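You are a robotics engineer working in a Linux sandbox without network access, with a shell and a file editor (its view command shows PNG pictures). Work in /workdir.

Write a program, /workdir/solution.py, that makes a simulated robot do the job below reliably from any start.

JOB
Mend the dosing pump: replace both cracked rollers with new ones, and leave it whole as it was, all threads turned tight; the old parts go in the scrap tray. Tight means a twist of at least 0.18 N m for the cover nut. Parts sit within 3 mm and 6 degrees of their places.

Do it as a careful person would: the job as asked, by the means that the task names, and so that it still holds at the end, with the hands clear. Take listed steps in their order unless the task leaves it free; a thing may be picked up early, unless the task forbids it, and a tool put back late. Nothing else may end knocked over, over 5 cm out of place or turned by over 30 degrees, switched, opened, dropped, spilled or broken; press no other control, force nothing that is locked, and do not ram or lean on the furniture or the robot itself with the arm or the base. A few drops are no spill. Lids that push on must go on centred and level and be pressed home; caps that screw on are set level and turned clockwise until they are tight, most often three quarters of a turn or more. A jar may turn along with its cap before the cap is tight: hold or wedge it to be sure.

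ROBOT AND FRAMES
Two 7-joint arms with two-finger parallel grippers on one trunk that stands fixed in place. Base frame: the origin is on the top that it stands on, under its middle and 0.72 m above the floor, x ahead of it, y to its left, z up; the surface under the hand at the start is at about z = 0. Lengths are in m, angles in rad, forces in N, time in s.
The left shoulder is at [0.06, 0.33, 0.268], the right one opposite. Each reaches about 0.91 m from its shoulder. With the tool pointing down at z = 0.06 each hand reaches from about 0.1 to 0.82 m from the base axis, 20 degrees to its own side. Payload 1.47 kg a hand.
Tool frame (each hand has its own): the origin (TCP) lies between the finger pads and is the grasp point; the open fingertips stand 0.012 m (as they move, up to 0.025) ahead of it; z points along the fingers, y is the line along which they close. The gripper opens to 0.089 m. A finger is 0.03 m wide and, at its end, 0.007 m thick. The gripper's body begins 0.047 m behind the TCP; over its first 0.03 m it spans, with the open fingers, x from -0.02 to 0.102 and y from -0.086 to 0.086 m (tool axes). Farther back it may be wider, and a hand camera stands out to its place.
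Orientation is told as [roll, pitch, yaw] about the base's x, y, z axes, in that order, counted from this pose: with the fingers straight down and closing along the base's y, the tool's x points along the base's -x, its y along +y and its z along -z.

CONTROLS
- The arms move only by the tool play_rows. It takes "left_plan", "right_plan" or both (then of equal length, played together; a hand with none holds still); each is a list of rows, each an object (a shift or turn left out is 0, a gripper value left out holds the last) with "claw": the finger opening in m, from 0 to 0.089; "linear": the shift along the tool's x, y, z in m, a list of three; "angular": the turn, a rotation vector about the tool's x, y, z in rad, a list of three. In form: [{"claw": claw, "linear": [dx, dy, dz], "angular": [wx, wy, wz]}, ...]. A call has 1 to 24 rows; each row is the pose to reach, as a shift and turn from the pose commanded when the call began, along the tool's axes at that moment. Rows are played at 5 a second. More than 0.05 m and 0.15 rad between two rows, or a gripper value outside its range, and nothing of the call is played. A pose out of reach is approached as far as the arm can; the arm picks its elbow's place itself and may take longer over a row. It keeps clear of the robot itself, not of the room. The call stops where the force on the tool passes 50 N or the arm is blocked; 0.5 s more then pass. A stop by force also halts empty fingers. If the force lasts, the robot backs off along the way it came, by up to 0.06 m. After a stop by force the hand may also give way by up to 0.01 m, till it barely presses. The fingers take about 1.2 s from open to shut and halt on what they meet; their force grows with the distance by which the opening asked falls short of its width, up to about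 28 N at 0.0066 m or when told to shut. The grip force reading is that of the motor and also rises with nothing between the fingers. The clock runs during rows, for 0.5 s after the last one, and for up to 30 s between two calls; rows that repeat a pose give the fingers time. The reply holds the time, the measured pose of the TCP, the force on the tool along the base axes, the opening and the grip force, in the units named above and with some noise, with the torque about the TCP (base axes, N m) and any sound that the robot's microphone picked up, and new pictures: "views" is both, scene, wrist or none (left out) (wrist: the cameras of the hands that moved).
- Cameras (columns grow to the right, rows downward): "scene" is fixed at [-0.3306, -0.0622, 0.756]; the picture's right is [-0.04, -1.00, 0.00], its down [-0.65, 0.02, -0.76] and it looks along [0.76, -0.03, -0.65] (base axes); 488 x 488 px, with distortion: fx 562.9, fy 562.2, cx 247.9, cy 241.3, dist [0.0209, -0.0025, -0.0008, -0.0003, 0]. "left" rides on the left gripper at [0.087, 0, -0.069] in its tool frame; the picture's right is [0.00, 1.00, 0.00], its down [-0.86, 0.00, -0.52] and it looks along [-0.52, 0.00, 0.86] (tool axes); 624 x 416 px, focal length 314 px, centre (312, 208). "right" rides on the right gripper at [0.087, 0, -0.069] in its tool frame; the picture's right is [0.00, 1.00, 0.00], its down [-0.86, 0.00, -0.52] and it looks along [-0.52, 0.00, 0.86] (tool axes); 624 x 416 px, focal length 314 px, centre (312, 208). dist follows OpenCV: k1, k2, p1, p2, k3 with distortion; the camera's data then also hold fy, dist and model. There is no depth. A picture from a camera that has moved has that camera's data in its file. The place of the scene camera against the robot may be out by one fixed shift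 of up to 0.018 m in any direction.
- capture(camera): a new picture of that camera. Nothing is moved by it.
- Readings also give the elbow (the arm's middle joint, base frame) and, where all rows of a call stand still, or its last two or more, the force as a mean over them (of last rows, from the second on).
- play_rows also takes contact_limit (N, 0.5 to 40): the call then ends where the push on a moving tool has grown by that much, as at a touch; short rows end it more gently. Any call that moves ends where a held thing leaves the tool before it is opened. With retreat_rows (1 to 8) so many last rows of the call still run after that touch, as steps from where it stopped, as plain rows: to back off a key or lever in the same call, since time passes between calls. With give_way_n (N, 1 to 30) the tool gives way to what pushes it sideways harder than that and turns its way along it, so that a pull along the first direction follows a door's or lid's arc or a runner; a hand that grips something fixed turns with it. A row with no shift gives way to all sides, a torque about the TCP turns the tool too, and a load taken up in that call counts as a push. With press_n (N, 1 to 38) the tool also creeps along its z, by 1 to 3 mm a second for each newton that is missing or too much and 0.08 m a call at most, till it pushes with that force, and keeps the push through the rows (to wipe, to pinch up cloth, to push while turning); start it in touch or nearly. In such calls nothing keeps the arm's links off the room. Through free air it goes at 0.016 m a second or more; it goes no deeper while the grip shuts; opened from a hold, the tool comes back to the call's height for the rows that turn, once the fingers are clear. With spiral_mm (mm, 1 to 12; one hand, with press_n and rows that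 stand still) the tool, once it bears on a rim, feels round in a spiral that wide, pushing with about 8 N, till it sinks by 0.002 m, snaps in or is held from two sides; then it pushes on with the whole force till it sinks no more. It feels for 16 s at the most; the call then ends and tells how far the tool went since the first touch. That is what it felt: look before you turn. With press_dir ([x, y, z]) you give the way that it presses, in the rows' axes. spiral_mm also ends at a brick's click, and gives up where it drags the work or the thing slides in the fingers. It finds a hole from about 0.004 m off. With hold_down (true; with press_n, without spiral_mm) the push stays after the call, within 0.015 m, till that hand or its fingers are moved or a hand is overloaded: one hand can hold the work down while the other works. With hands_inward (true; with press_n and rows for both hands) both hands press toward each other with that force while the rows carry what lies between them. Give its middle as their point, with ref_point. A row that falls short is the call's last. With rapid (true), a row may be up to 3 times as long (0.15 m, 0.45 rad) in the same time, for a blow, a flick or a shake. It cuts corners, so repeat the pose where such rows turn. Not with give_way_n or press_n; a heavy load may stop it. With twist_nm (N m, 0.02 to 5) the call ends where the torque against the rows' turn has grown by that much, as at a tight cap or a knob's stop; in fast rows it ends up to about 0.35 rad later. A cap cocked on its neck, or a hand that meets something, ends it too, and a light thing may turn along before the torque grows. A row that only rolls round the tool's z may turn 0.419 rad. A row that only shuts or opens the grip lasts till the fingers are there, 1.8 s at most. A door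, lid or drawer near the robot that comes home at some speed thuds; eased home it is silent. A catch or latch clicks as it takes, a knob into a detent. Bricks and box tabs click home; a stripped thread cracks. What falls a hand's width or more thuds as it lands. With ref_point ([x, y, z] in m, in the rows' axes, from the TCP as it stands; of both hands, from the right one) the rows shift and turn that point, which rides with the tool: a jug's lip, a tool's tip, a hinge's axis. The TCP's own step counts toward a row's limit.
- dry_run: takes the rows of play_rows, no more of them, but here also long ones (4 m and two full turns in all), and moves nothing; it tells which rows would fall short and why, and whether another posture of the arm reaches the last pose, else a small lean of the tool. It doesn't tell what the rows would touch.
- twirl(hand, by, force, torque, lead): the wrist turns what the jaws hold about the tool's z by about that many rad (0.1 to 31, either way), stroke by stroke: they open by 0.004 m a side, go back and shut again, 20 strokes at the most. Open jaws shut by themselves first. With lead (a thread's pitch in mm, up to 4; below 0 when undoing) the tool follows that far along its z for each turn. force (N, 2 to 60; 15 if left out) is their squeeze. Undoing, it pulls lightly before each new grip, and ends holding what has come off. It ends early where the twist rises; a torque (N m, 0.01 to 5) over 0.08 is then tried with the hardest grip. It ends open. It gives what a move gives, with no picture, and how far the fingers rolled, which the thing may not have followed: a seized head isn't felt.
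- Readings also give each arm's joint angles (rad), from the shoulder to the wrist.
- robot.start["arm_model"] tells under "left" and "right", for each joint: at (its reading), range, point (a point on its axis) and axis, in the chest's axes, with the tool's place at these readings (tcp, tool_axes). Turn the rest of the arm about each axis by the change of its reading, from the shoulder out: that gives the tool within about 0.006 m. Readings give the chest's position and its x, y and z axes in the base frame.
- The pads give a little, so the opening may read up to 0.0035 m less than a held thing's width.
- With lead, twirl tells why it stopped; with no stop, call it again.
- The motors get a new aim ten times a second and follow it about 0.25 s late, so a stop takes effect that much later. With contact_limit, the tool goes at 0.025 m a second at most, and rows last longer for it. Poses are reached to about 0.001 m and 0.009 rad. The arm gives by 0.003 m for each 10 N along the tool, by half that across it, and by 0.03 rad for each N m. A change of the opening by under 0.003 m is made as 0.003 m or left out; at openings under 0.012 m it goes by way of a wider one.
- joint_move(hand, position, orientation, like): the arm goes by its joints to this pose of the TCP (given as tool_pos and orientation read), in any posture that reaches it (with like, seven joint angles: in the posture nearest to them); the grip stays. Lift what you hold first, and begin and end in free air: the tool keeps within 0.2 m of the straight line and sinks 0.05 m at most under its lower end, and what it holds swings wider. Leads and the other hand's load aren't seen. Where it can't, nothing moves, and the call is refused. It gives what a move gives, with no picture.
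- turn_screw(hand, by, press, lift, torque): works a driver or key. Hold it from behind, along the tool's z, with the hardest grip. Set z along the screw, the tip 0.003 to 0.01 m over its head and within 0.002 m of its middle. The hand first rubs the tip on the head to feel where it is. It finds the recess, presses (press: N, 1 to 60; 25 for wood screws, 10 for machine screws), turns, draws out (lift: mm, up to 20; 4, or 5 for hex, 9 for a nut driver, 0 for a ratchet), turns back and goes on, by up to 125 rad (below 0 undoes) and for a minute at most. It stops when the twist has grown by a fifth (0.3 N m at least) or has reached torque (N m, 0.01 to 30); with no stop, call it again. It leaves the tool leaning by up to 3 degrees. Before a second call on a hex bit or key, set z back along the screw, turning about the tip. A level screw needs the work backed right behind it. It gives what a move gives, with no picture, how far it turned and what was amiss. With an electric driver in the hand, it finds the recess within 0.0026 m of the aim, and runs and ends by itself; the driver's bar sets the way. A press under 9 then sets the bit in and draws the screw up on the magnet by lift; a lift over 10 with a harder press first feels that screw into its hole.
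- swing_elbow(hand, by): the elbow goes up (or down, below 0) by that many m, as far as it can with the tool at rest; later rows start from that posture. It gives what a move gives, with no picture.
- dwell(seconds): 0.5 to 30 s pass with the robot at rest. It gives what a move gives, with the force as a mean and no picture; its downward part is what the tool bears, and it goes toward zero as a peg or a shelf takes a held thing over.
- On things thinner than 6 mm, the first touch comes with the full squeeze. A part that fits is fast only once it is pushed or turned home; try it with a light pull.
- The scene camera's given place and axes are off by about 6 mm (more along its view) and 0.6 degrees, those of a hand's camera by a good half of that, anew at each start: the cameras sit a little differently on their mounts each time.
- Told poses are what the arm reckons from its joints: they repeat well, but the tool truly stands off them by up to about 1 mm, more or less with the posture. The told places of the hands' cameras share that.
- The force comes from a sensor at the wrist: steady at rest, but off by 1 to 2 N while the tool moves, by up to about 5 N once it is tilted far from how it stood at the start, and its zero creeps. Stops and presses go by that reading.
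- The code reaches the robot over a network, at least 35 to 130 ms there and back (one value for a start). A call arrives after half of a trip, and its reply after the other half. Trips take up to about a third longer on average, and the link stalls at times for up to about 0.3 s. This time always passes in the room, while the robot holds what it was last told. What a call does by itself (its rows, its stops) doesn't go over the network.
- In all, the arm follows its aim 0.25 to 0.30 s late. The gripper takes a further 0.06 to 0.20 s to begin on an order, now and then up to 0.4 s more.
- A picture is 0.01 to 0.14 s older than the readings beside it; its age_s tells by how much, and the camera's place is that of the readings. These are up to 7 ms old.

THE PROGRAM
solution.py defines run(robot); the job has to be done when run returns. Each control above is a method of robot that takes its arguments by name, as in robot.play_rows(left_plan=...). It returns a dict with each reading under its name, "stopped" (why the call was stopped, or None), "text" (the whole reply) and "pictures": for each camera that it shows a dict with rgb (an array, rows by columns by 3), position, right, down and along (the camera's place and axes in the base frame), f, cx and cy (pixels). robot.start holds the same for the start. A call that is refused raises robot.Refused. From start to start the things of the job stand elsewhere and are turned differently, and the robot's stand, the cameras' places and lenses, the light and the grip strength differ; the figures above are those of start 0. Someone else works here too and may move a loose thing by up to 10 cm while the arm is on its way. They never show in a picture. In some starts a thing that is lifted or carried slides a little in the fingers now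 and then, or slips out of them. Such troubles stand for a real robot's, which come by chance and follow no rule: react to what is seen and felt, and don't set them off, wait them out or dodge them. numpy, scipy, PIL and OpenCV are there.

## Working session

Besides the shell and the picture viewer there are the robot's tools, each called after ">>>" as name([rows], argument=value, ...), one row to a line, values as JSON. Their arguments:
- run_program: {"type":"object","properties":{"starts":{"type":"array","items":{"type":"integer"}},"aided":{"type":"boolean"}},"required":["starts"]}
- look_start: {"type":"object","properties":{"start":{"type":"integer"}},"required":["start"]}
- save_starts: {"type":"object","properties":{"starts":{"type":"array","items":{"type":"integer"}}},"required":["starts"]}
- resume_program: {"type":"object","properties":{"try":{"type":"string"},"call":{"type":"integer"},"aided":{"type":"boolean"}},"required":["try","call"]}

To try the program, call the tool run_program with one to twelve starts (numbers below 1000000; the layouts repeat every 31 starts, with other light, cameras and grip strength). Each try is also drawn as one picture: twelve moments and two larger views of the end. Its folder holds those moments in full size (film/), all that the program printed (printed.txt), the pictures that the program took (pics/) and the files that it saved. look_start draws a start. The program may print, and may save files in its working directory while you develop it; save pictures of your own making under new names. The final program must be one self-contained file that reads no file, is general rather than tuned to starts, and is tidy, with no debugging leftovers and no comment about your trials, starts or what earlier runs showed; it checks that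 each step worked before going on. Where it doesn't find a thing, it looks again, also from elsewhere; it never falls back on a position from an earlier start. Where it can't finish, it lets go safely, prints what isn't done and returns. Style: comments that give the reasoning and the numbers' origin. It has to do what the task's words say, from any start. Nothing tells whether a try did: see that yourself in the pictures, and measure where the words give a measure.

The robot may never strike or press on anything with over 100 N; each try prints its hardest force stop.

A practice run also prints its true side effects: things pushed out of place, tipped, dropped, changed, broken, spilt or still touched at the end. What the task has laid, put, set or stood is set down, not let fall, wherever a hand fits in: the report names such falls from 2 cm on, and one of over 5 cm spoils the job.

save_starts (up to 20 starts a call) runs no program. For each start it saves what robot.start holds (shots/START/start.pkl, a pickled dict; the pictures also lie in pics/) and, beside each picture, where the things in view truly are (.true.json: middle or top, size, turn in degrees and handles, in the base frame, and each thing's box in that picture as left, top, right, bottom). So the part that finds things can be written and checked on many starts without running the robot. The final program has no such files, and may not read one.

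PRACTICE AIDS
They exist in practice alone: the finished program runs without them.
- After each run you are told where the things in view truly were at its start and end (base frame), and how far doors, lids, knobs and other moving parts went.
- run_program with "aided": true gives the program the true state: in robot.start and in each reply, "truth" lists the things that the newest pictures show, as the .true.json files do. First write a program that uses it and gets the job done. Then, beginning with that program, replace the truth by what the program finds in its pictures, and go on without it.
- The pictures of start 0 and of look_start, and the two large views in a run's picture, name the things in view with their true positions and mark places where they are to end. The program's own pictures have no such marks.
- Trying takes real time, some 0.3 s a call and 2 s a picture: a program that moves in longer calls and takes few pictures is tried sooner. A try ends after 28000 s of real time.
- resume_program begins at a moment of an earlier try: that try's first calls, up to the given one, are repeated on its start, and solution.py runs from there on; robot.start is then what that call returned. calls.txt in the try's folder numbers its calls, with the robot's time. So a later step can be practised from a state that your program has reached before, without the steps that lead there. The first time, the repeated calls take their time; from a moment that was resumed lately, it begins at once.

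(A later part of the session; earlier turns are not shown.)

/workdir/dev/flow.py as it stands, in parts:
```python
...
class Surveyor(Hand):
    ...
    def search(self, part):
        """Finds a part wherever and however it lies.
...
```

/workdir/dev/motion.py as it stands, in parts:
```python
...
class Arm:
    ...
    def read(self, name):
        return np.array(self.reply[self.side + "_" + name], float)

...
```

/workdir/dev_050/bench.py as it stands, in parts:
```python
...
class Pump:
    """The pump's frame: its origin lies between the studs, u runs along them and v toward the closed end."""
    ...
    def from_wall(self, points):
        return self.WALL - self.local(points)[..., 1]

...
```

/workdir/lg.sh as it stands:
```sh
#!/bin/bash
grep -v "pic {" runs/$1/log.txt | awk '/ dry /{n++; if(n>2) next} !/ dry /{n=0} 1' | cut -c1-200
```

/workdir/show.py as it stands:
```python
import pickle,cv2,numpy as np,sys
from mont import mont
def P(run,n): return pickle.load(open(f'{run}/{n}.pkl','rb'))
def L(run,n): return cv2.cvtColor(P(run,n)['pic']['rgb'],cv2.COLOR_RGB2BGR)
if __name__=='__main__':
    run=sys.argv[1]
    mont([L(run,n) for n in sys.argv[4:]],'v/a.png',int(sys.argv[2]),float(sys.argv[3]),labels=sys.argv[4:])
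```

```bash
cd /workdir; ./lg.sh 053_start365 | grep -n -i "stop\|trying\|pick_up\|force" | head -60
```

```text
32:[64 131s]    play_rows {'contact_limit': 3} stopped in row 7 (left hand): the force on the tool changed by as much as w [] p [389.3, -45.0, 31.3] F [-0.3, 0.9, 0.2] w 0.0258
50:[108 223s]    play_rows {'contact_limit': 3} stopped in row 7 (left hand): the force on the tool changed by as much as w [] p [394.6, -150.0, 30.5] F [-0.5, 0.1, 0.7] w 0.0258
60:[119 245s]    play_rows {'contact_limit': 3} stopped in row 7 (left hand): the force on the tool changed by as much as w [] p [270.1, 54.2, 88.9] F [-0.1, 0.1, -2.2] w 0.0122
71:[130 265s]    play_rows {'contact_limit': 3} stopped in row 8 (left hand): the force on the tool changed by as much as w [] p [140.8, -144.8, 27.4] F [0.3, 0.5, 0.2] w 0.0179
81:[141 286s]    play_rows {'contact_limit': 3} stopped in row 7 (left hand): the force on the tool changed by as much as w [] p [390.4, 164.6, 29.1] F [-0.2, 1.0, 0.8] w 0.0201
91:[153 308s]    play_rows {'contact_limit': 3} stopped in row 10 (left hand): the force on the tool changed by as much as  [] p [277.1, 240.0, 43.5] F [-0.6, 0.4, 0.3] w 0.0179
102:[166 330s]    play_rows {'contact_limit': 3} stopped in row 10 (left hand): the force on the tool changed by as much as  [] p [276.7, 210.3, 43.7] F [0.0, 0.4, 0.6] w 0.0179
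105:[169 332s] pick_up new roller
117:[185 355s] pick_up new roller
121:[189 365s]    play_rows {} stopped in row 16 (left hand): the force on the tool passed its limit at 50 N (the readings are from after the stop); the commanded pose is now the measured one [] p [145.5,
122:[189 365s]  FAIL pick_up the left arm was stopped on its way
123:Trying again: the left arm was stopped on its way
124:[189 365s] pick_up new roller
128:[193 370s]    play_rows {} stopped in row 2 (left hand): the force on the tool passed its limit at 51 N (the readings are from after the stop); the commanded pose is now the measured one [] p [145.4, 
129:[194 372s]    play_rows {'contact_limit': 4} stopped in row 2 (left hand): the force on the tool changed by as much as w [] p [145.7, 10.9, 84.4] F [-1.1, -0.5, 1.4] w 0.0403
130:[195 372s]    play_rows {'contact_limit': 6} stopped in row 2 (left hand): the force on the tool changed by as much as w [] p [145.2, 11.3, 84.3] F [0.1, 0.2, -0.3] w 0.0403
132:[196 374s]  FAIL pick_up something is in the way of the fingers at the new roller
133:Trying again: something is in the way of the fingers at the new roller
188:[258 508s]    play_rows {'contact_limit': 8} stopped in row 2 (left hand): the force on the tool changed by as much as w [] p [145.4, 13.0, 85.2] F [-0.8, 1.2, 1.4] w 0.0365
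189:[259 509s]    play_rows {'contact_limit': 10} stopped in row 3 (left hand): the force on the tool changed by as much as w [] p [145.7, 12.6, 85.3] F [-0.3, 0.6, -0.1] w 0.0365
192:Trying again: something is in the way of the fingers at the new roller
258:[343 705s]    play_rows {'contact_limit': 8} stopped in row 2 (left hand): the force on the tool changed by as much as w [] p [145.8, 13.3, 85.3] F [0.4, 0.5, 0.8] w 0.0365
259:[344 706s]    play_rows {'contact_limit': 10} stopped in row 3 (left hand): the force on the tool changed by as much as w [] p [145.5, 13.0, 85.3] F [-0.9, 0.8, 1.1] w 0.0365
262:Trying again: something is in the way of the fingers at the new roller
356:Stopped: the new roller slipped out of the fingers
```

```bash
cd /workdir; ./lg.sh 053_start365 | sed -n 100,136p; grep -v "pic {" runs/053_start365/log.txt | sed -n '/^\[189/p' | cut -c1-400; ls runs/053_start365/pics | head -80 | tr '\n' ' '; ls runs/053_start365/film
```

```text
[163 326s]   approach -> ([277.0, 211.0, 44.0], 90, 0.0, 0.0, 'room', [8.0, 40.0, 40.0], 'q', [0.4, -0.7, 0.1, 2.9, 0.1, 1.0, -1.1])
[164 326s]   seen scrap [1.0, 1.4, 0.0] 0.8 err [-0.8, 0.3, 0.0] tilt 0 dyaw -0
[166 330s]    play_rows {'contact_limit': 3} stopped in row 10 (left hand): the force on the tool changed by as much as  [] p [276.7, 210.3, 43.7] F [0.0, 0.4, 0.6] w 0.0179
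[166 330s]   lower -> (15.8, 'F', [0.0, 0.4, 0.6])
[169 332s]   seen shows [0.6, 1.4, 0.0] 0.49 err [-0.3, -0.1, -0.1] tilt 0 dyaw 0
[169 332s] pick_up new roller
[169 332s]   ranked 229 of 468 2.9 s
[172 341s]   approach -> ([92.0, -183.0, 37.0], 120, 0.0, 0.0, 'room', [25.0, 40.0, 23.0], 'q', [0.8, 0.4, 0.7, 2.0, -0.4, 0.8, 0.7])
[173 341s]   recognise -> (True, [92.1, -183.3, 24.0], 'err [0.1, -0.3, -0.0] tilt 0 dyaw 51')
[175 344s]   lower -> (0.5, 'F', [-0.1, 0.0, -0.2])
[176 344s]   seen shows [0.2, 0.6, 0.0] 0.49 err [0.1, -0.3, -0.0] tilt 0 dyaw 51
[177 346s]   close_on -> ([1.0, 0.0, 13.1], 'err [0.1, -0.3, -0.0] tilt 0 dyaw 51', 0.0175)
[178 347s] put_in new roller
[180 350s]   approach -> ([272.0, -129.0, 90.0], 90, 0.0, 0.0, 'room', [-5.0, 40.0, 40.0], 'q', [0.4, 0.3, 0.8, 2.0, -0.3, 0.9, -0.2])
[181 350s]   seen check_grip [0.5, 0.2, 0.0] 0.98 err [-0.5, -1.1, 0.7] tilt 0 dyaw 81
[182 352s]   lower -> (2.0, 'F', [0.1, 0.8, 2.2])
[185 355s]   seen shows [0.3, 0.2, 0.0] 0.79 err [0.1, 0.1, 0.0] tilt 0 dyaw 80
[185 355s] pick_up new roller
[185 355s]   ranked 129 of 468 3.0 s
[187 360s]    swing_elbow [0.799, 0.243, 0.356, 2.042, -0.11, 0.874, -0.354]
[187 360s]    swing_elbow {'hand': 'left', 'by': 0.15} None ['left hand out of reach, approached as far as the arm can: row 1'] p [271.7, -128.9, 133.6] F [-0.1, 0.5, -0.5] w 0.0357
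[189 365s]    play_rows {} stopped in row 16 (left hand): the force on the tool passed its limit at 50 N (the readings are from after the stop); the commanded pose is now the measured one [] p [145.5,
[189 365s]  FAIL pick_up the left arm was stopped on its way
Trying again: the left arm was stopped on its way
[189 365s] pick_up new roller
[189 365s]   ranked 129 of 468 2.8 s
[191 369s]   approach -> ([146.0, 13.0, 37.0], 160, 0.0, 0.0, 'room', [19.0, 40.0, 35.0], 'q', [0.8, -0.2, 0.5, 2.7, 0.2, 0.6, 0.8])
[192 369s]   recognise -> (True, [146.2, 13.7, 24.0], 'err [0.2, -0.3, -0.0] tilt 0 dyaw 3')
[193 370s]    play_rows {} stopped in row 2 (left hand): the force on the tool passed its limit at 51 N (the readings are from after the stop); the commanded pose is now the measured one [] p [145.4, 
[194 372s]    play_rows {'contact_limit': 4} stopped in row 2 (left hand): the force on the tool changed by as much as w [] p [145.7, 10.9, 84.4] F [-1.1, -0.5, 1.4] w 0.0403
[195 372s]    play_rows {'contact_limit': 6} stopped in row 2 (left hand): the force on the tool changed by as much as w [] p [145.2, 11.3, 84.3] F [0.1, 0.2, -0.3] w 0.0403
[195 372s]   lower -> (47.8, 'F', [0.1, 0.2, -0.3])
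[196 374s]  FAIL pick_up something is in the way of the fingers at the new roller
Trying again: something is in the way of the fingers at the new roller
[196 374s] search new roller
[199 381s]   approach -> ([236.0, 14.0, 300.0], 0, 0.45, 0.0, 'room', [40.0, 40.0, 40.0], 'q', [1.5, -0.2, -0.6, 2.0, 0.2, 1.6, -2.2])
[200 381s]   suspects -> [([216.0, -117.0, 87.0], (1.08)), ([241.0, -211.0, 63.0], (0.98)), ([259.0, -53.0, 24.0], (0.97)), ([275.0, -210.0, 63.0], (0.82))]
[189 365s]    play_rows {} stopped in row 16 (left hand): the force on the tool passed its limit at 50 N (the readings are from after the stop); the commanded pose is now the measured one [] p [145.5, 14.3, 85.3] F [-1.2, 0.7, 1.4] w 0.0357
[189 365s]  FAIL pick_up the left arm was stopped on its way
[189 365s] pick_up new roller
[189 365s]   ranked 129 of 468 2.8 s
000_left.json 000_left.png 000_right.json 000_right.png 000_scene.json 000_scene.png 005_left.json 005_left.png 013_left.json 013_left.png 018_left.json 018_left.png 024_left.json 024_left.png 028_left.json 028_left.png 183_left.json 183_left.png 188_left.json 188_left.png 197_left.json 197_left.png 202_left.json 202_left.png 207_left.json 207_left.png 210_left.json 210_left.png 215_left.json 215_left.png 220_left.json 220_left.png 227_left.json 227_left.png 236_left.json 236_left.png 240_left.json 240_left.png 243_left.json 243_left.png 246_left.json 246_left.png 249_left.json 249_left.png 252_left.json 252_left.png 256_left.json 256_left.png 260_left.json 260_left.png 263_left.json 263_left.png 266_left.json 266_left.png 271_left.json 271_left.png 275_left.json 275_left.png 279_left.json 279_left.png 284_left.json 284_left.png 287_left.json 287_left.png 290_left.json 290_left.png 294_left.json 294_left.png 306_left.json 306_left.png 311_left.json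 311_left.png 314_left.json 314_left.png 317_left.json 317_left.png 320_left.json 320_left.png 323_left.json 323_left.png 00_0s.png
01_44s.png
02_73s.png
03_112s.png
04_167s.png
05_211s.png
06_299s.png
07_374s.png
08_532s.png
09_757s.png
10_844s.png
11_940s.png
```

View /workdir/runs/053_start365/film.png

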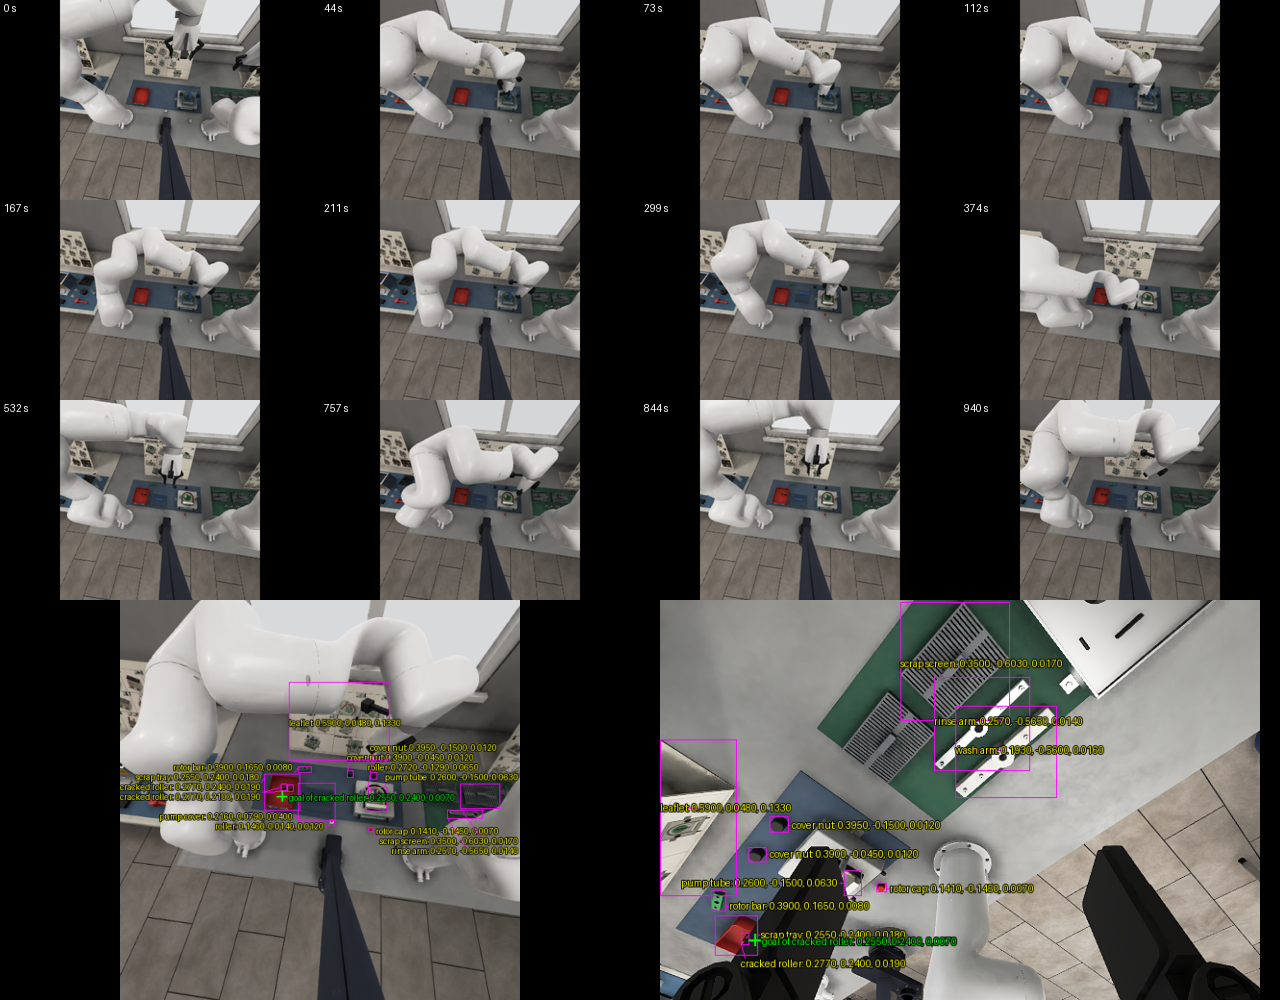

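```bash
cd /workdir; cat runs/053_start365/printed.txt | tail -40 | cut -c1-400; grep -n "pic {" runs/053_start365/log.txt | sed -n 1,30p | cut -c1-140; sed -n 1,40p dev/parts.py; cat mont.py
```

```text
Trying again: the left arm was stopped on its way
Trying again: something is in the way of the fingers at the new roller
Trying again: something is in the way of the fingers at the new roller
Trying again: something is in the way of the fingers at the new roller
Stopped: the new roller slipped out of the fingers
Not done: fit new roller, fit rotor bar, fit rotor cap, fit cover, fit nut, fit nut
calls 492 dry 149 robot 940 s wall 916 s elbow (0.4451, 'left', 73)
3:[5 4s]   pic {"p": [0.2502, -0.0271, 0.3803], "o": [0.0, 0.45, 0.0], "w": 0.0395}
10:[11 17s]   pic {"p": [0.2642, -0.1516, 0.1905], "o": [0.002, 0.001, -0.002], "w": 0.0448}
12:[15 24s]   pic {"p": [0.2641, -0.1509, 0.1897], "o": [-0.002, 0.0, 3.139], "w": 0.0448}
16:[20 33s]   pic {"p": [0.2421, -0.1703, 0.3601], "o": [0.0, 0.452, 0.003], "w": 0.0395}
18:[23 36s]   pic {"p": [0.2586, 0.1335, 0.3595], "o": [0.0, 0.454, 0.004], "w": 0.0395}
95:[151 304s]   pic {"p": [0.2769, 0.2405, 0.1535], "o": [-0.002, 0.0, 2.618], "w": 0.0179}
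99:[156 310s]   pic {"p": [0.2767, 0.2399, 0.0888], "o": [-0.002, 0.002, 2.618], "w": 0.0308}
108:[164 326s]   pic {"p": [0.276, 0.2114, 0.1536], "o": [0.005, 0.0, 1.567], "w": 0.0179}
112:[169 332s]   pic {"p": [0.2764, 0.2108, 0.0886], "o": [-0.005, 0.0, 1.576], "w": 0.0308}
117:[173 341s]   pic {"p": [0.0895, -0.1825, 0.0823], "o": [0.004, 0.002, 2.091], "w": 0.0361}
120:[176 344s]   pic {"p": [0.0915, -0.1827, 0.037], "o": [0.004, 0.002, 2.091], "w": 0.0361}
125:[181 350s]   pic {"p": [0.2715, -0.1291, 0.1318], "o": [-0.002, 0.0, 1.569], "w": 0.0175}
128:[185 355s]   pic {"p": [0.2716, -0.1288, 0.1336], "o": [-0.002, 0.0, 1.571], "w": 0.0308}
140:[192 369s]   pic {"p": [0.1459, 0.0119, 0.0851], "o": [-0.003, 0.0, 2.796], "w": 0.0365}
150:[200 381s]   pic {"p": [0.2363, 0.0141, 0.3], "o": [-0.007, 0.448, -0.002], "w": 0.0403}
154:[203 394s]   pic {"p": [0.2271, -0.12, 0.1808], "o": [-0.002, 0.004, -0.349], "w": 0.0403}
157:[206 398s]   pic {"p": [0.2211, -0.1059, 0.1801], "o": [-0.002, 0.003, 1.042], "w": 0.0403}
160:[209 402s]   pic {"p": [0.2069, -0.1087, 0.1805], "o": [-0.002, 0.004, 2.447], "w": 0.0403}
164:[212 409s]   pic {"p": [0.2535, -0.2107, 0.156], "o": [0.0, -0.002, -0.002], "w": 0.0403}
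167:[215 412s]   pic {"p": [0.2385, -0.2285, 0.22], "o": [0.002, 0.0, 1.396], "w": 0.0403}
170:[218 418s]   pic {"p": [0.2552, -0.1995, 0.2197], "o": [0.0, -0.004, -2.445], "w": 0.0403}
176:[222 425s]   pic {"p": [0.254, -0.0425, 0.1171], "o": [0.0, -0.001, 2.093], "w": 0.0403}
179:[225 429s]   pic {"p": [0.2459, -0.065, 0.1809], "o": [-0.002, -0.002, 0.7], "w": 0.0403}
182:[228 435s]   pic {"p": [0.2757, -0.0471, 0.1805], "o": [0.002, -0.003, -2.794], "w": 0.0403}
185:[232 444s]   pic {"p": [0.23, 0.0136, 0.2999], "o": [0.005, 0.45, 0.007], "w": 0.0403}
191:[236 460s]   pic {"p": [0.2494, -0.1888, 0.1759], "o": [-0.002, -0.003, 0.345], "w": 0.0403}
196:[240 465s]   pic {"p": [0.2371, -0.1809, 0.1748], "o": [0.002, 0.004, 1.747], "w": 0.0403}
201:[244 470s]   pic {"p": [0.227, -0.1925, 0.1754], "o": [-0.002, -0.003, 3.142], "w": 0.0403}
205:[247 475s]   pic {"p": [0.134, 0.0182, 0.1067], "o": [-0.004, -0.003, 2.791], "w": 0.0403}
208:[250 479s]   pic {"p": [0.1469, 0.0248, 0.1066], "o": [0.0, 0.0, 1.395], "w": 0.0403}


# ---------------------------------------------------------------- the parts and how they are found

TIP = 0.025  # how far the nearly shut fingertips stand ahead of the TCP
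MAT = 0.003  # the mat's thickness


class Kind:
    """A kind of thing. Its place is the centre of its top, its heading that of its length.

    half: half length and width of what is seen and gripped (one number: a radius); height: of that;
    hold: the TCP's height over the top in a grip; base: half length, half width and height of a
    body under it; holes: their places along its length, and radii; blind: whether it has a hole in
    its underside alone. The sizes are those of this pump model, in m.
    """

    def __init__(self, colour, half, height, hold=0.0, base=None, holes=(), blind=False):
        self.colour, self.height, self.hold, self.base, self.blind = colour, height, hold, base, blind
        self.ways_up = (1,) if blind or base else (1, -1)
        self.round = np.isscalar(half)
        self.half = np.broadcast_to(half, 2).astype(float)
        self.width = 2 * self.half[1]
        self.tall = height + (base[2] if base else 0)
        self.radius = half if self.round else float(np.hypot(*(base or half)[:2]))
        self.shape = cylinder(half, height) if self.round else block(*half, height)
        self.spine = np.array([0, 0, height / 2] if self.round else [half[0] / 2, 0, 0])  # where the pads hold it, each way
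        # Its outside, which must not hit anything on the way.
        x, y = (base or self.half)[:2]
        self.skin = skin([(-self.tall, -x, x, -y, y), (-height if base else 0, -x, x, -y, y)], 9, self.round).reshape(-1, 3)
        self.outlines = [(self.shape, colour)]
        self.face = [(circle(half, 0) if self.round else block(*half, 0, 0), None)]
        self.face += [(circle(radius, 0) + [along, 0, 0], "dark") for along, radius in holes]
        if holes:  # a white side has the grey of the bench, a green one lies in shadow; top and holes always stand out
            self.outlines = [(circle(half, 0) if self.round else block(*half, 0, 0), colour)]
            self.outlines += [(circle(radius, 0) + [along, 0, 0], "not " + colour) for along, radius in holes]


# Each hold leaves the fingertips 1 to 3 mm over what lies under the part or, for a roller, beside it.
NUT = Kind("dark", 0.013, 0.018, hold=0.010, blind=True)
import sys, cv2, numpy as np
def mont(files, out, cols=3, scale=1.0, labels=None):
    ims=[cv2.imread(f) if isinstance(f,str) else f for f in files]
    h=max(i.shape[0] for i in ims); w=max(i.shape[1] for i in ims)
    rows=(len(ims)+cols-1)//cols
    M=np.zeros((rows*h,cols*w,3),np.uint8)
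    for k,i in enumerate(ims):
        i=i.copy()
        lab = labels[k] if labels else (files[k][-30:] if isinstance(files[k],str) else str(k))
        cv2.putText(i,lab,(3,14),cv2.FONT_HERSHEY_SIMPLEX,0.45,(0,255,255),1)
        M[(k//cols)*h:(k//cols)*h+i.shape[0],(k%cols)*w:(k%cols)*w+i.shape[1]]=i
    if scale!=1: M=cv2.resize(M,None,fx=scale,fy=scale,interpolation=cv2.INTER_AREA if scale<1 else cv2.INTER_CUBIC)
    cv2.imwrite(out,M)
if __name__=='__main__':
    mont(sys.argv[4:],sys.argv[1],int(sys.argv[2]),float(sys.argv[3]))
```

```bash
cd /workdir; P=runs/053_start365/pics; ls $P/*.png | sed -n 4,22p | tr '\n' ' '; python3 mont.py v/a.png 2 1 $P/207_left.png $P/220_left.png $P/227_left.png $P/236_left.png; sed -n 40,50p dev/parts.py; cat $P/227_left.json | head -c 600
```

```text
runs/053_start365/pics/005_left.png runs/053_start365/pics/013_left.png runs/053_start365/pics/018_left.png runs/053_start365/pics/024_left.png runs/053_start365/pics/028_left.png runs/053_start365/pics/183_left.png runs/053_start365/pics/188_left.png runs/053_start365/pics/197_left.png runs/053_start365/pics/202_left.png runs/053_start365/pics/207_left.png runs/053_start365/pics/210_left.png runs/053_start365/pics/215_left.png runs/053_start365/pics/220_left.png runs/053_start365/pics/227_left.png runs/053_start365/pics/236_left.png runs/053_start365/pics/240_left.png runs/053_start365/pics/243_left.png runs/053_start365/pics/246_left.png runs/053_start365/pics/249_left.png NUT = Kind("dark", 0.013, 0.018, hold=0.010, blind=True)
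COVER = Kind("blue", (0.0275, 0.006), 0.016, hold=0.012, base=(0.063, 0.074, 0.058))
CAP = Kind("red", 0.009, 0.013, hold=0.014, blind=True)
BAR = Kind("green", (0.030, 0.010), 0.010, hold=0.0165, holes=[(-0.0205, 0.0031), (0, 0.0046), (0.0205, 0.0031)])
OLD_ROLLER = Kind("brown", 0.009, 0.024, hold=0.0125)
NEW_ROLLER = Kind("white", 0.009, 0.024, hold=0.0125, holes=[(0, 0.0038)])
TRAY = Kind("red", (0.075, 0.060), 0.030)


class Sighting:
    """Where a thing was seen; share is the part of its outline that lay on an edge of the picture."""
{"position": [0.2277, -0.018, 0.1544], "right": [-0.3381, -0.9411, -0.0041], "down": [-0.8053, 0.2872, 0.5186], "along": [-0.4869, 0.1787, -0.855], "f": 313.8, "cx": 312.0, "cy": 208.0, "age_s": 0.041}
```

View /workdir/v/a.png

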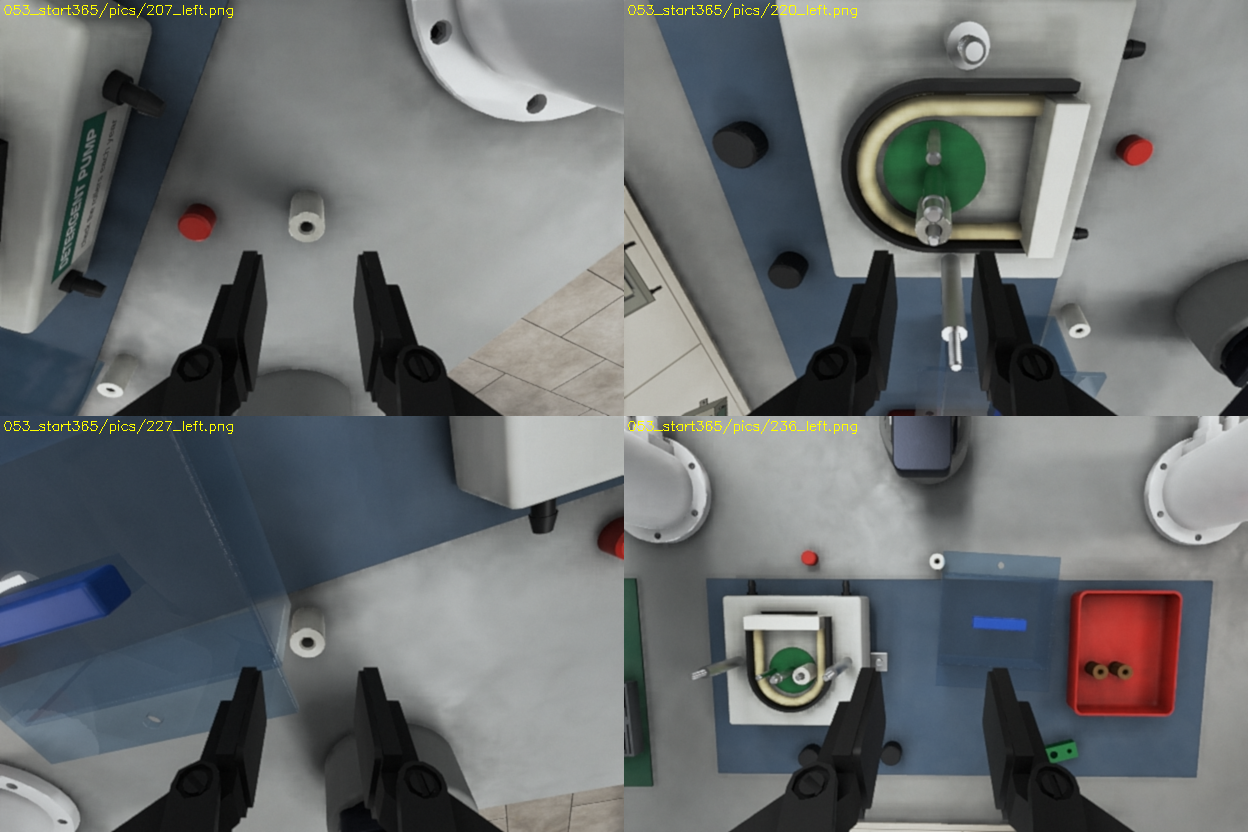

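```bash
cd /workdir; P=runs/053_start365/pics; python3 mont.py v/a.png 2 0.7 $P/183_left.png $P/188_left.png $P/197_left.png $P/202_left.png; python3 - <<'E'
import glob,re,collections,numpy as np
# moves seen between consecutive recognitions / failures
n=0;c=collections.Counter()
for f in sorted(glob.glob('runs/04[2-9]_*/log.txt')+glob.glob('runs/050_*/log.txt')):
    L=open(f).read().split('\n'); n+=1
    if any('TESTDROP' in l for l in L): n-=1; continue
    cur=None;app=None
    for l in L:
        m=re.match(r'\[\d+ \d+s\] (pick_up|scrap|search|lay_aside|put_in) ?(.*)',l)
        if m: cur=m.groups()
        m=re.search(r'approach -> \(\[([-\d.]+), ([-\d.]+)',l)
        if m: app=np.array([float(x) for x in m.groups()])
        m=re.search(r'recognise -> \((True|False), \[([-\d.]+), ([-\d.]+)',l)
        if m and cur and cur[0]=='pick_up':
            d=np.linalg.norm(np.array([float(m.group(2)),float(m.group(3))])-app)
            if m.group(1)=='False' or d>15: print(f[5:17],l[:14],cur,m.group(1),round(d)); c[cur[1]]+=1
        if m and cur and cur[0]=='scrap': print(f[5:17],l[:14],cur,'tray'); c['tray']+=1
print(n,c)
E
```

```text
043_start207 [221 388s]   r ('pick_up', 'new roller') True 155
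043_start218 [212 376s]   r ('pick_up', 'new roller') True 16
043_start238 [219 401s]   r ('pick_up', 'new roller') True 155
043_start258 [174 333s]   r ('scrap', 'cracked roller') tray
043_start276 [204 377s]   r ('pick_up', 'rotor bar') True 28
043_start276 [207 379s]   r ('pick_up', 'rotor bar') False 0
043_start280 [223 364s]   r ('pick_up', 'new roller') True 18
043_start300 [223 405s]   r ('pick_up', 'new roller') True 155
049_start326 [210 404s]   r ('pick_up', 'new roller') False 20
049_start331 [222 417s]   r ('pick_up', 'new roller') True 154
050_start338 [198 376s]   r ('pick_up', 'new roller') True 79
050_start342 [169 329s]   r ('scrap', 'cracked roller') tray
050_start346 [359 647s]   r ('pick_up', 'nut') True 82
050_start347 [185 373s]   r ('scrap', 'cracked roller') tray
050_start348 [168 340s]   r ('scrap', 'cracked roller') tray
34 Counter({'new roller': 8, 'tray': 4, 'rotor bar': 2, 'nut': 1})
```

View /workdir/v/a.png

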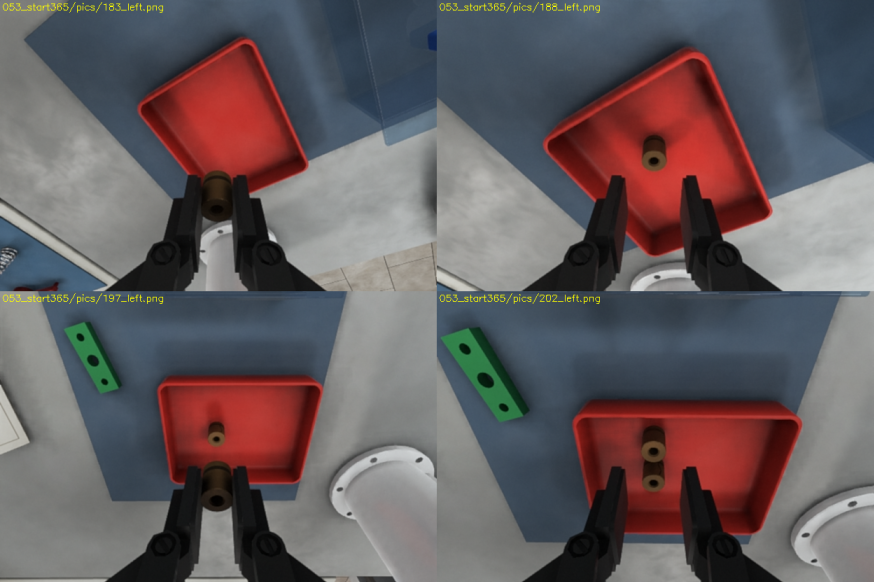

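```bash
cd /workdir; ./lg.sh 053_start372 | sed -n '/^\[13[0-9] /,/^\[16[0-9] /p' | cut -c1-330; grep -n "LEANT\|forearm" runs/053_start372/log.txt | cut -c1-600; ls runs/053_start372/film; sed -n 140,152p runs/053_start372/calls.txt
```

```text
[130 272s]    play_rows {'contact_limit': 25} None ['heard: pop'] p [368.4, -197.2, 135.4] F [0.5, 0.3, -0.3] w 0.0179
[130 272s] lay_aside rotor cap
[130 272s]   free_spots -> [([410.0, -80.0], 0), ([260.0, -285.0], 0), ([345.0, 75.0], 0)]
[130 272s]   ranked 261 of 360 1.7 s
[132 278s]   approach -> ([495.0, -160.0, 27.0], -160, 0.0, 0.0, 'room', [24.0, 40.0, 40.0], 'q', [1.0, 0.8, -0.2, 1.3, 0.2, 1.0, 1.1])
[133 281s]    play_rows {'contact_limit': 3} stopped in row 7 (left hand): the force on the tool changed by as much as w [] p [495.3, -160.1, 30.0] F [0.5, 0.6, 0.7] w 0.0179
[133 281s]   lower -> (18.9, 'F', [0.5, 0.6, 0.7])
[135 284s] take_out rotor bar
[138 289s]   approach -> ([369.0, -197.0, 104.0], 135, 0.0, 0.0, 'room', [7.0, 40.0, 40.0], 'q', [1.0, 0.5, -0.0, 1.5, 0.0, 1.1, 0.2])
[139 292s]   lower -> (-0.4, 'F', [0.6, 0.8, -0.2])
[140 293s]   close_on -> ([0.0, -0.0, 16.2], 'err [-0.3, 0.4, 0.0] tilt 0 dyaw -0', 0.0201)
[141 295s] lay_aside rotor bar
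[141 295s]   free_spots -> [([330.0, 95.0], 135), ([330.0, 95.0], 120), ([330.0, 95.0], 150)]
[141 295s]   ranked 245 of 292 1.4 s
[143 295s]   TESTDROP rotor bar z 175.6
[144 302s]    play_rows {} test drop [] p [199.7, 125.3, 82.9] F [0.8, 0.5, 0.1] w 0.0
[144 302s]  FAIL lay_aside the rotor bar slipped out of the fingers
Trying again: the rotor bar slipped out of the fingers
[144 302s] search rotor bar
LEANT 148 the left forearm leant on something, up to 97 N
[148 312s]    play_rows {} stopped in row 4 (left hand): the arm was blocked (forearm on something outside); the commanded pose is now the measured one [] p [263.5, 125.4, 295.7] F [0.6, 0.0, 0.0] w 0
[148 312s]  FAIL search the left arm was stopped on its way
Trying again: the left arm was stopped on its way
[148 312s] search rotor bar
[149 314s]    swing_elbow [0.653, -0.672, -0.093, 2.456, 0.271, 1.381, -1.662]
[149 314s]    swing_elbow {'hand': 'left', 'by': 0.15} None ['left hand out of reach, approached as far as the arm can: row 1'] p [263.3, 125.3, 295.9] F [0.5, 0.0, 0.1] w 0.0399
[151 317s]   approach -> ([290.0, 125.0, 300.0], 0, 0.45, 0.0, 'room', [40.0, 40.0, 40.0], 'q', [0.9, -0.3, -0.3, 2.1, 0.2, 1.7, -2.5])
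[152 317s]   suspects -> [([202.0, 118.0, 6.0], (1.79)), ([191.0, 113.0, 6.0], (1.79)), ([211.0, 122.0, 6.0], (1.79)), ([377.0, -187.0, 56.0], (0.41))]
[152 317s]   ranked 82 of 108 0.3 s
[154 324s]   approach -> ([204.0, 118.0, 120.0], 0, 0, 0.0, 'room', [40.0, 40.0, 40.0], 'q', [0.9, -0.6, 0.1, 2.9, 0.0, 0.8, -2.2])
[155 324s]   ranked 32 of 44 0.1 s
[157 328s]   approach -> ([202.0, 120.0, 120.0], 80, 0, 0.0, 'room', [40.0, 40.0, 40.0], 'q', [0.7, -0.7, 0.4, 2.9, 0.3, 0.9, -1.0])
[158 328s]   ranked 16 of 28 0.1 s
[160 332s]   approach -> ([200.0, 119.0, 120.0], 160, 0, 0.0, 'room', [40.0, 40.0, 40.0], 'q', [0.4, -0.8, 0.7, 2.9, 0.5, 1.0, 0.2])
92:LEANT 148 the left forearm leant on something, up to 97 N
93:[148 312s]    play_rows {} stopped in row 4 (left hand): the arm was blocked (forearm on something outside); the commanded pose is now the measured one [] p [263.5, 125.4, 295.7] F [0.6, 0.0, 0.0] w 0.0399
00_0s.png
01_25s.png
02_56s.png
03_84s.png
04_113s.png
05_147s.png
06_175s.png
07_221s.png
08_278s.png
09_351s.png
10_440s.png
11_548s.png
140 293.0 s play_rows
141 294.9 s play_rows
142 296.7 s dry_run
143 301.3 s play_rows
144 302.5 s play_rows
145 304.0 s play_rows
146 304.1 s dry_run
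147 309.6 s play_rows
148 312.3 s play_rows
149 314.1 s swing_elbow
150 314.2 s dry_run
151 317.1 s play_rows
152 317.2 s capture
```

View /workdir/runs/053_start372/film.png

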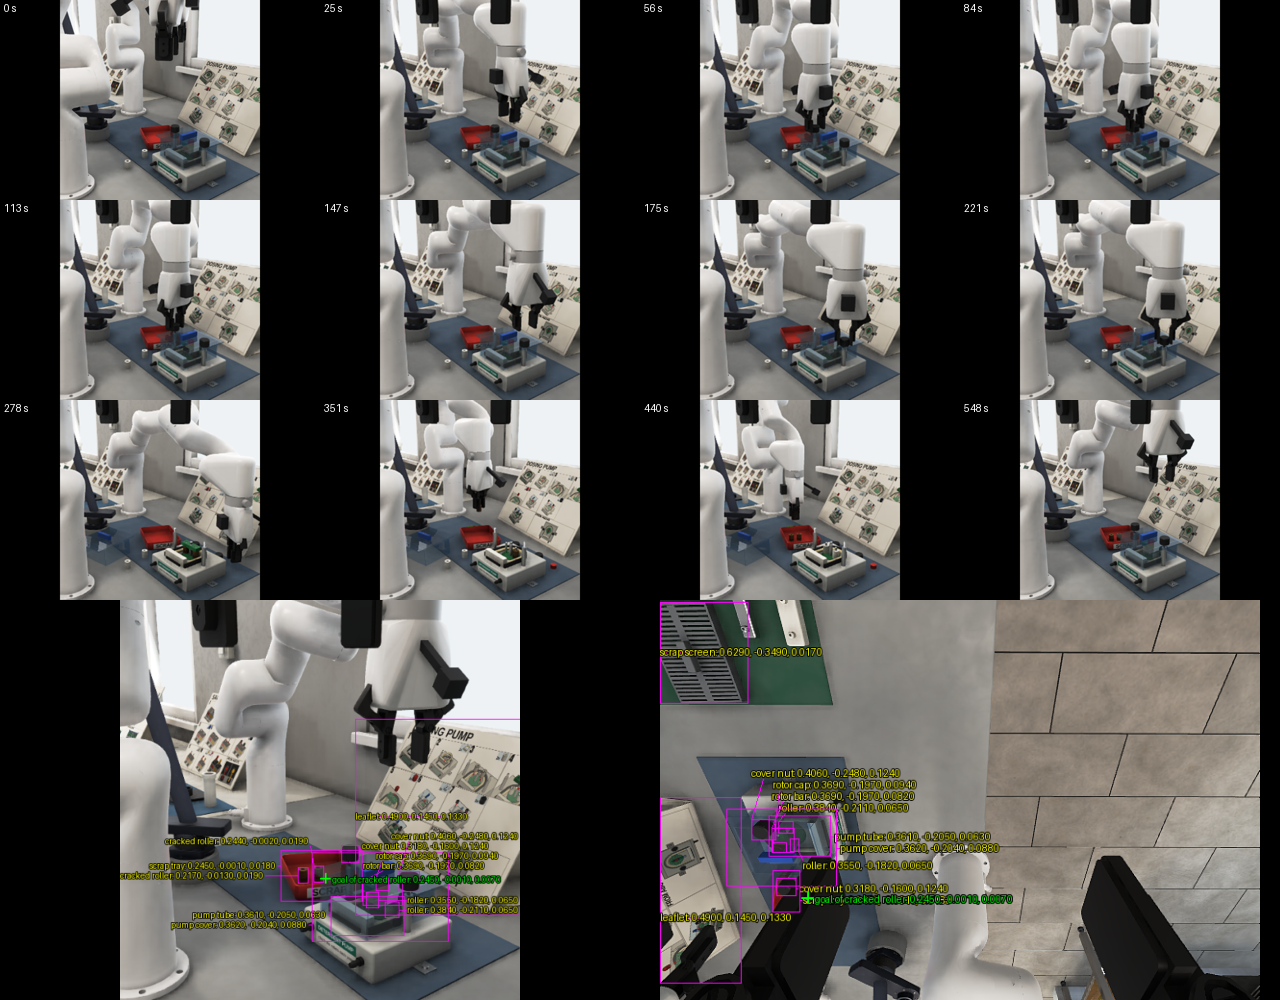

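```bash
cd /workdir; cat t_lib.py | head -40; python3 - <<'E'
import pickle,glob,numpy as np,re
from scipy.spatial.transform import Rotation as Rot
f=sorted(glob.glob('shots/*/start.pkl'))[0]; print(f)
s=pickle.load(open(f,'rb')); m=s['arm_model']['left']; print({k:np.round(v,3).tolist() if k!='range' else v for k,v in m.items()})
print([k for k in s.keys()])
E
grep -n "measure_pump ->" runs/053_start372/log.txt
```

```text
import sys,pickle,os,glob,json
import numpy as np
src=''.join(open(f'dev/{n}.py').read() for n in ['head','motion','vision','parts','astray','bench'] if os.path.exists(f'dev/{n}.py'))
exec(src)
from show import P
from mont import mont
def bgr(v): return cv2.cvtColor(np.clip(v.rgb,0,255).astype(np.uint8),cv2.COLOR_RGB2BGR)
def draw(im,v,pts,col=(0,255,255)):
    h=cv2.convexHull((v.project(pts)*16).astype(np.int32)); cv2.polylines(im,[h],True,col,1,cv2.LINE_AA,4)
def load_pic(f):
    d=json.load(open(f[:-4]+'.json')); d['rgb']=cv2.cvtColor(cv2.imread(f),cv2.COLOR_BGR2RGB); return d
def run_meta(run):
    L=open('runs/%s/log.txt'%run).read().split('\n')
    l=[x for x in L if 'measure_pump ->' in x][0]
    t=eval(l.split('->')[1].replace('np.float64',''))
    return Pump(np.array(t[0])/1000,t[1]),np.array(t[5]),np.array(t[7],np.float32),t[8]
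def run_views(run):
    """all captures of a run as {log call number: View}; v.tag = step in the log"""
    pump,mount,gains,side=run_meta(run)
    L=[];tag=''
    for x in open('runs/%s/log.txt'%run):
        if '   pic {' in x: L.append((int(x[1:].split()[0]),json.loads(x.split('pic ')[1]),tag))
        elif x.startswith('[') and x.split('] ')[1][0]!=' ': tag=x.split('] ')[1].strip()
    fs=[f for f in sorted(glob.glob('runs/%s/pics/*.png'%run),key=lambda f:int(f.split('/')[-1].split('_')[0])) if '/000_' not in f]
    assert len(fs)==len(L),(len(fs),len(L))
    out={}
    for f,(n,l,tag) in zip(fs,L):
        ax=Pose(None,*l['o'][::-1]).axes; d=load_pic(f); own=side in f
        v=View(d,gains if own else white_balance(d),mount*own,[np.array(l['p'])+b@ax.T for b in finger_bodies(l['w'])]); v.pos,v.tool,v.w,v.tag,v.own,v.yaw=np.array(l['p']),ax,l['w'],tag,own,l['o'][2]; out[n]=v
    return pump,out
def crop(im,v,p,half=70,k=3):
    c=v.project(np.array(p)).round().astype(int); im=cv2.copyMakeBorder(im,half,half,half,half,0); c=np.clip(c,0,[623,415])
    return cv2.resize(im[c[1]:c[1]+2*half,c[0]:c[0]+2*half],None,fx=k,fy=k,interpolation=cv2.INTER_CUBIC)
shots/0/start.pkl
15:[18 26s]   measure_pump -> ([361.6, -203.6], -0.789, 'err', [([-0.4, 0.4], (-0.004))], 'mount', [-0.0017, 0.0008, 0.0082, 0.0002, -0.0015, -0.0003], 'gains', [0.978, 0.989, 1.035], 'left')Traceback (most recent call last):
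  File "<stdin>", line 4, in <module>
    return _wrapfunc(a, 'round', decimals=decimals, out=out)
    return _wrapit(obj, method, *args, **kwds)
    result = getattr(arr, method)(*args, **kwds)
numpy._core._exceptions._UFuncOutputCastingError: Cannot cast ufunc 'multiply' output from dtype('float64') to dtype('bool') with casting rule 'same_kind'
```

```bash
cd /workdir; cat > t47.py <<'E'
exec(open('t_lib.py').read())
s=pickle.load(open('shots/0/start.pkl','rb'))
for sd in ('left',):
    m=s['arm_model'][sd]
    for k,v in m.items(): print(k,np.round(np.array(v,float),3).tolist())
def fk(side,q):
    m=s['arm_model'][side]; pts=np.array(m['point'],float); ax=np.array(m['axis'],float); tcp=np.array(m['tcp'],float)
    for k in range(7):
        R=Rot.from_rotvec(ax[k]*(q[k]-m['at'][k])).as_matrix()
        p=pts[k].copy(); pts[k+1:]=(pts[k+1:]-p)@R.T+p; ax[k+1:]=ax[k+1:]@R.T; tcp=R@(tcp-p)+p
    return pts+[0,0,0.268],ax,tcp+[0,0,0.268]
if __name__=='__main__':
    pump=Pump([0.3616,-0.2036],-0.789)
    for q in ([0.653,-0.672,-0.093,2.456,0.271,1.381,-1.662],[0.9,-0.3,-0.3,2.1,0.2,1.7,-2.5],[0.9,-0.6,0.1,2.9,0,0.8,-2.2],[0.4,-0.8,0.7,2.9,0.5,1.0,0.2]):
        pts,ax,tcp=fk('left',q); print(q,np.round(tcp,3)); print(np.round(pts,3).tolist()); print('  wall',np.round(pump.from_wall(pts),3))
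E
python3 t47.py; grep -h "leant" runs/*/log.txt runs/*/printed.txt | sort | uniq -c | sort -rn | head -30;  grep -l "leant" runs/*/log.txt
```

```text
at [0.781, -0.039, 0.184, 1.566, 0.012, 1.615, -2.18]
range [[-3.054, 3.054], [-2.025, 2.059], [-3.054, 3.054], [-0.052, 3.159], [-3.054, 3.054], [-1.658, 3.107], [-3.054, 3.054]]
point [[0.06, 0.33, 0.0], [0.06, 0.33, 0.0], [0.052, 0.338, 0.293], [0.082, 0.295, 0.295], [0.274, 0.016, 0.387], [0.274, 0.016, 0.387], [0.317, -0.047, 0.29]]
axis [[0.0, 0.0, -1.0], [0.704, 0.71, 0.0], [0.027, -0.027, -0.999], [0.822, 0.57, 0.007], [-0.569, 0.821, -0.043], [0.822, 0.569, -0.005], [0.005, 0.002, 1.0]]
slides [0.0, 0.0, 0.0, 0.0, 0.0, 0.0, 0.0]
tcp [0.316, -0.047, 0.14]
tool_axes [[-1.0, 0.003, 0.005], [0.003, 1.0, -0.002], [-0.005, -0.002, -1.0]]
[0.653, -0.672, -0.093, 2.456, 0.271, 1.381, -1.662] [0.263 0.126 0.296]
[[0.06, 0.33, 0.268], [0.06, 0.33, 0.268], [-0.085, 0.441, 0.497], [-0.049, 0.42, 0.53], [0.244, 0.227, 0.532], [0.244, 0.227, 0.532], [0.291, 0.164, 0.438]]
  wall [0.228 0.228 0.253 0.242 0.17  0.17  0.181]
[0.9, -0.3, -0.3, 2.1, 0.2, 1.7, -2.5] [0.279 0.118 0.309]
[[0.06, 0.33, 0.268], [0.06, 0.33, 0.268], [0.006, 0.398, 0.548], [0.048, 0.37, 0.563], [0.335, 0.168, 0.556], [0.335, 0.168, 0.556], [0.347, 0.121, 0.442]]
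  wall [0.228 0.228 0.219 0.208 0.147 0.147 0.172]
[0.9, -0.6, 0.1, 2.9, 0, 0.8, -2.2] [0.217 0.109 0.125]
[[0.06, 0.33, 0.268], [0.06, 0.33, 0.268], [-0.043, 0.46, 0.51], [-0.02, 0.423, 0.539], [0.158, 0.173, 0.369], [0.158, 0.173, 0.369], [0.207, 0.109, 0.275]]
  wall [0.228 0.228 0.21  0.22  0.269 0.269 0.279]
[0.4, -0.8, 0.7, 2.9, 0.5, 1.0, 0.2] [0.194 0.127 0.122]
[[0.06, 0.33, 0.268], [0.06, 0.33, 0.268], [-0.134, 0.412, 0.472], [-0.121, 0.37, 0.501], [0.124, 0.156, 0.368], [0.124, 0.156, 0.368], [0.189, 0.117, 0.271]]
  wall [0.228 0.228 0.308 0.328 0.305 0.305 0.286]
      2 the left forearm leant on something, up to 23 N
      2 LEANT 977 the left wrist leant on something, up to 8 N
      2 LEANT 487 the left wrist leant on something, up to 12 N
      2 LEANT 477 the left wrist leant on something, up to 12 N
      2 LEANT 476 the left wrist leant on something, up to 42 N
      2 LEANT 148 the left forearm leant on something, up to 97 N
runs/042_start218/log.txt
runs/050_start349/log.txt
runs/053_start362/log.txt
runs/053_start372/log.txt
```

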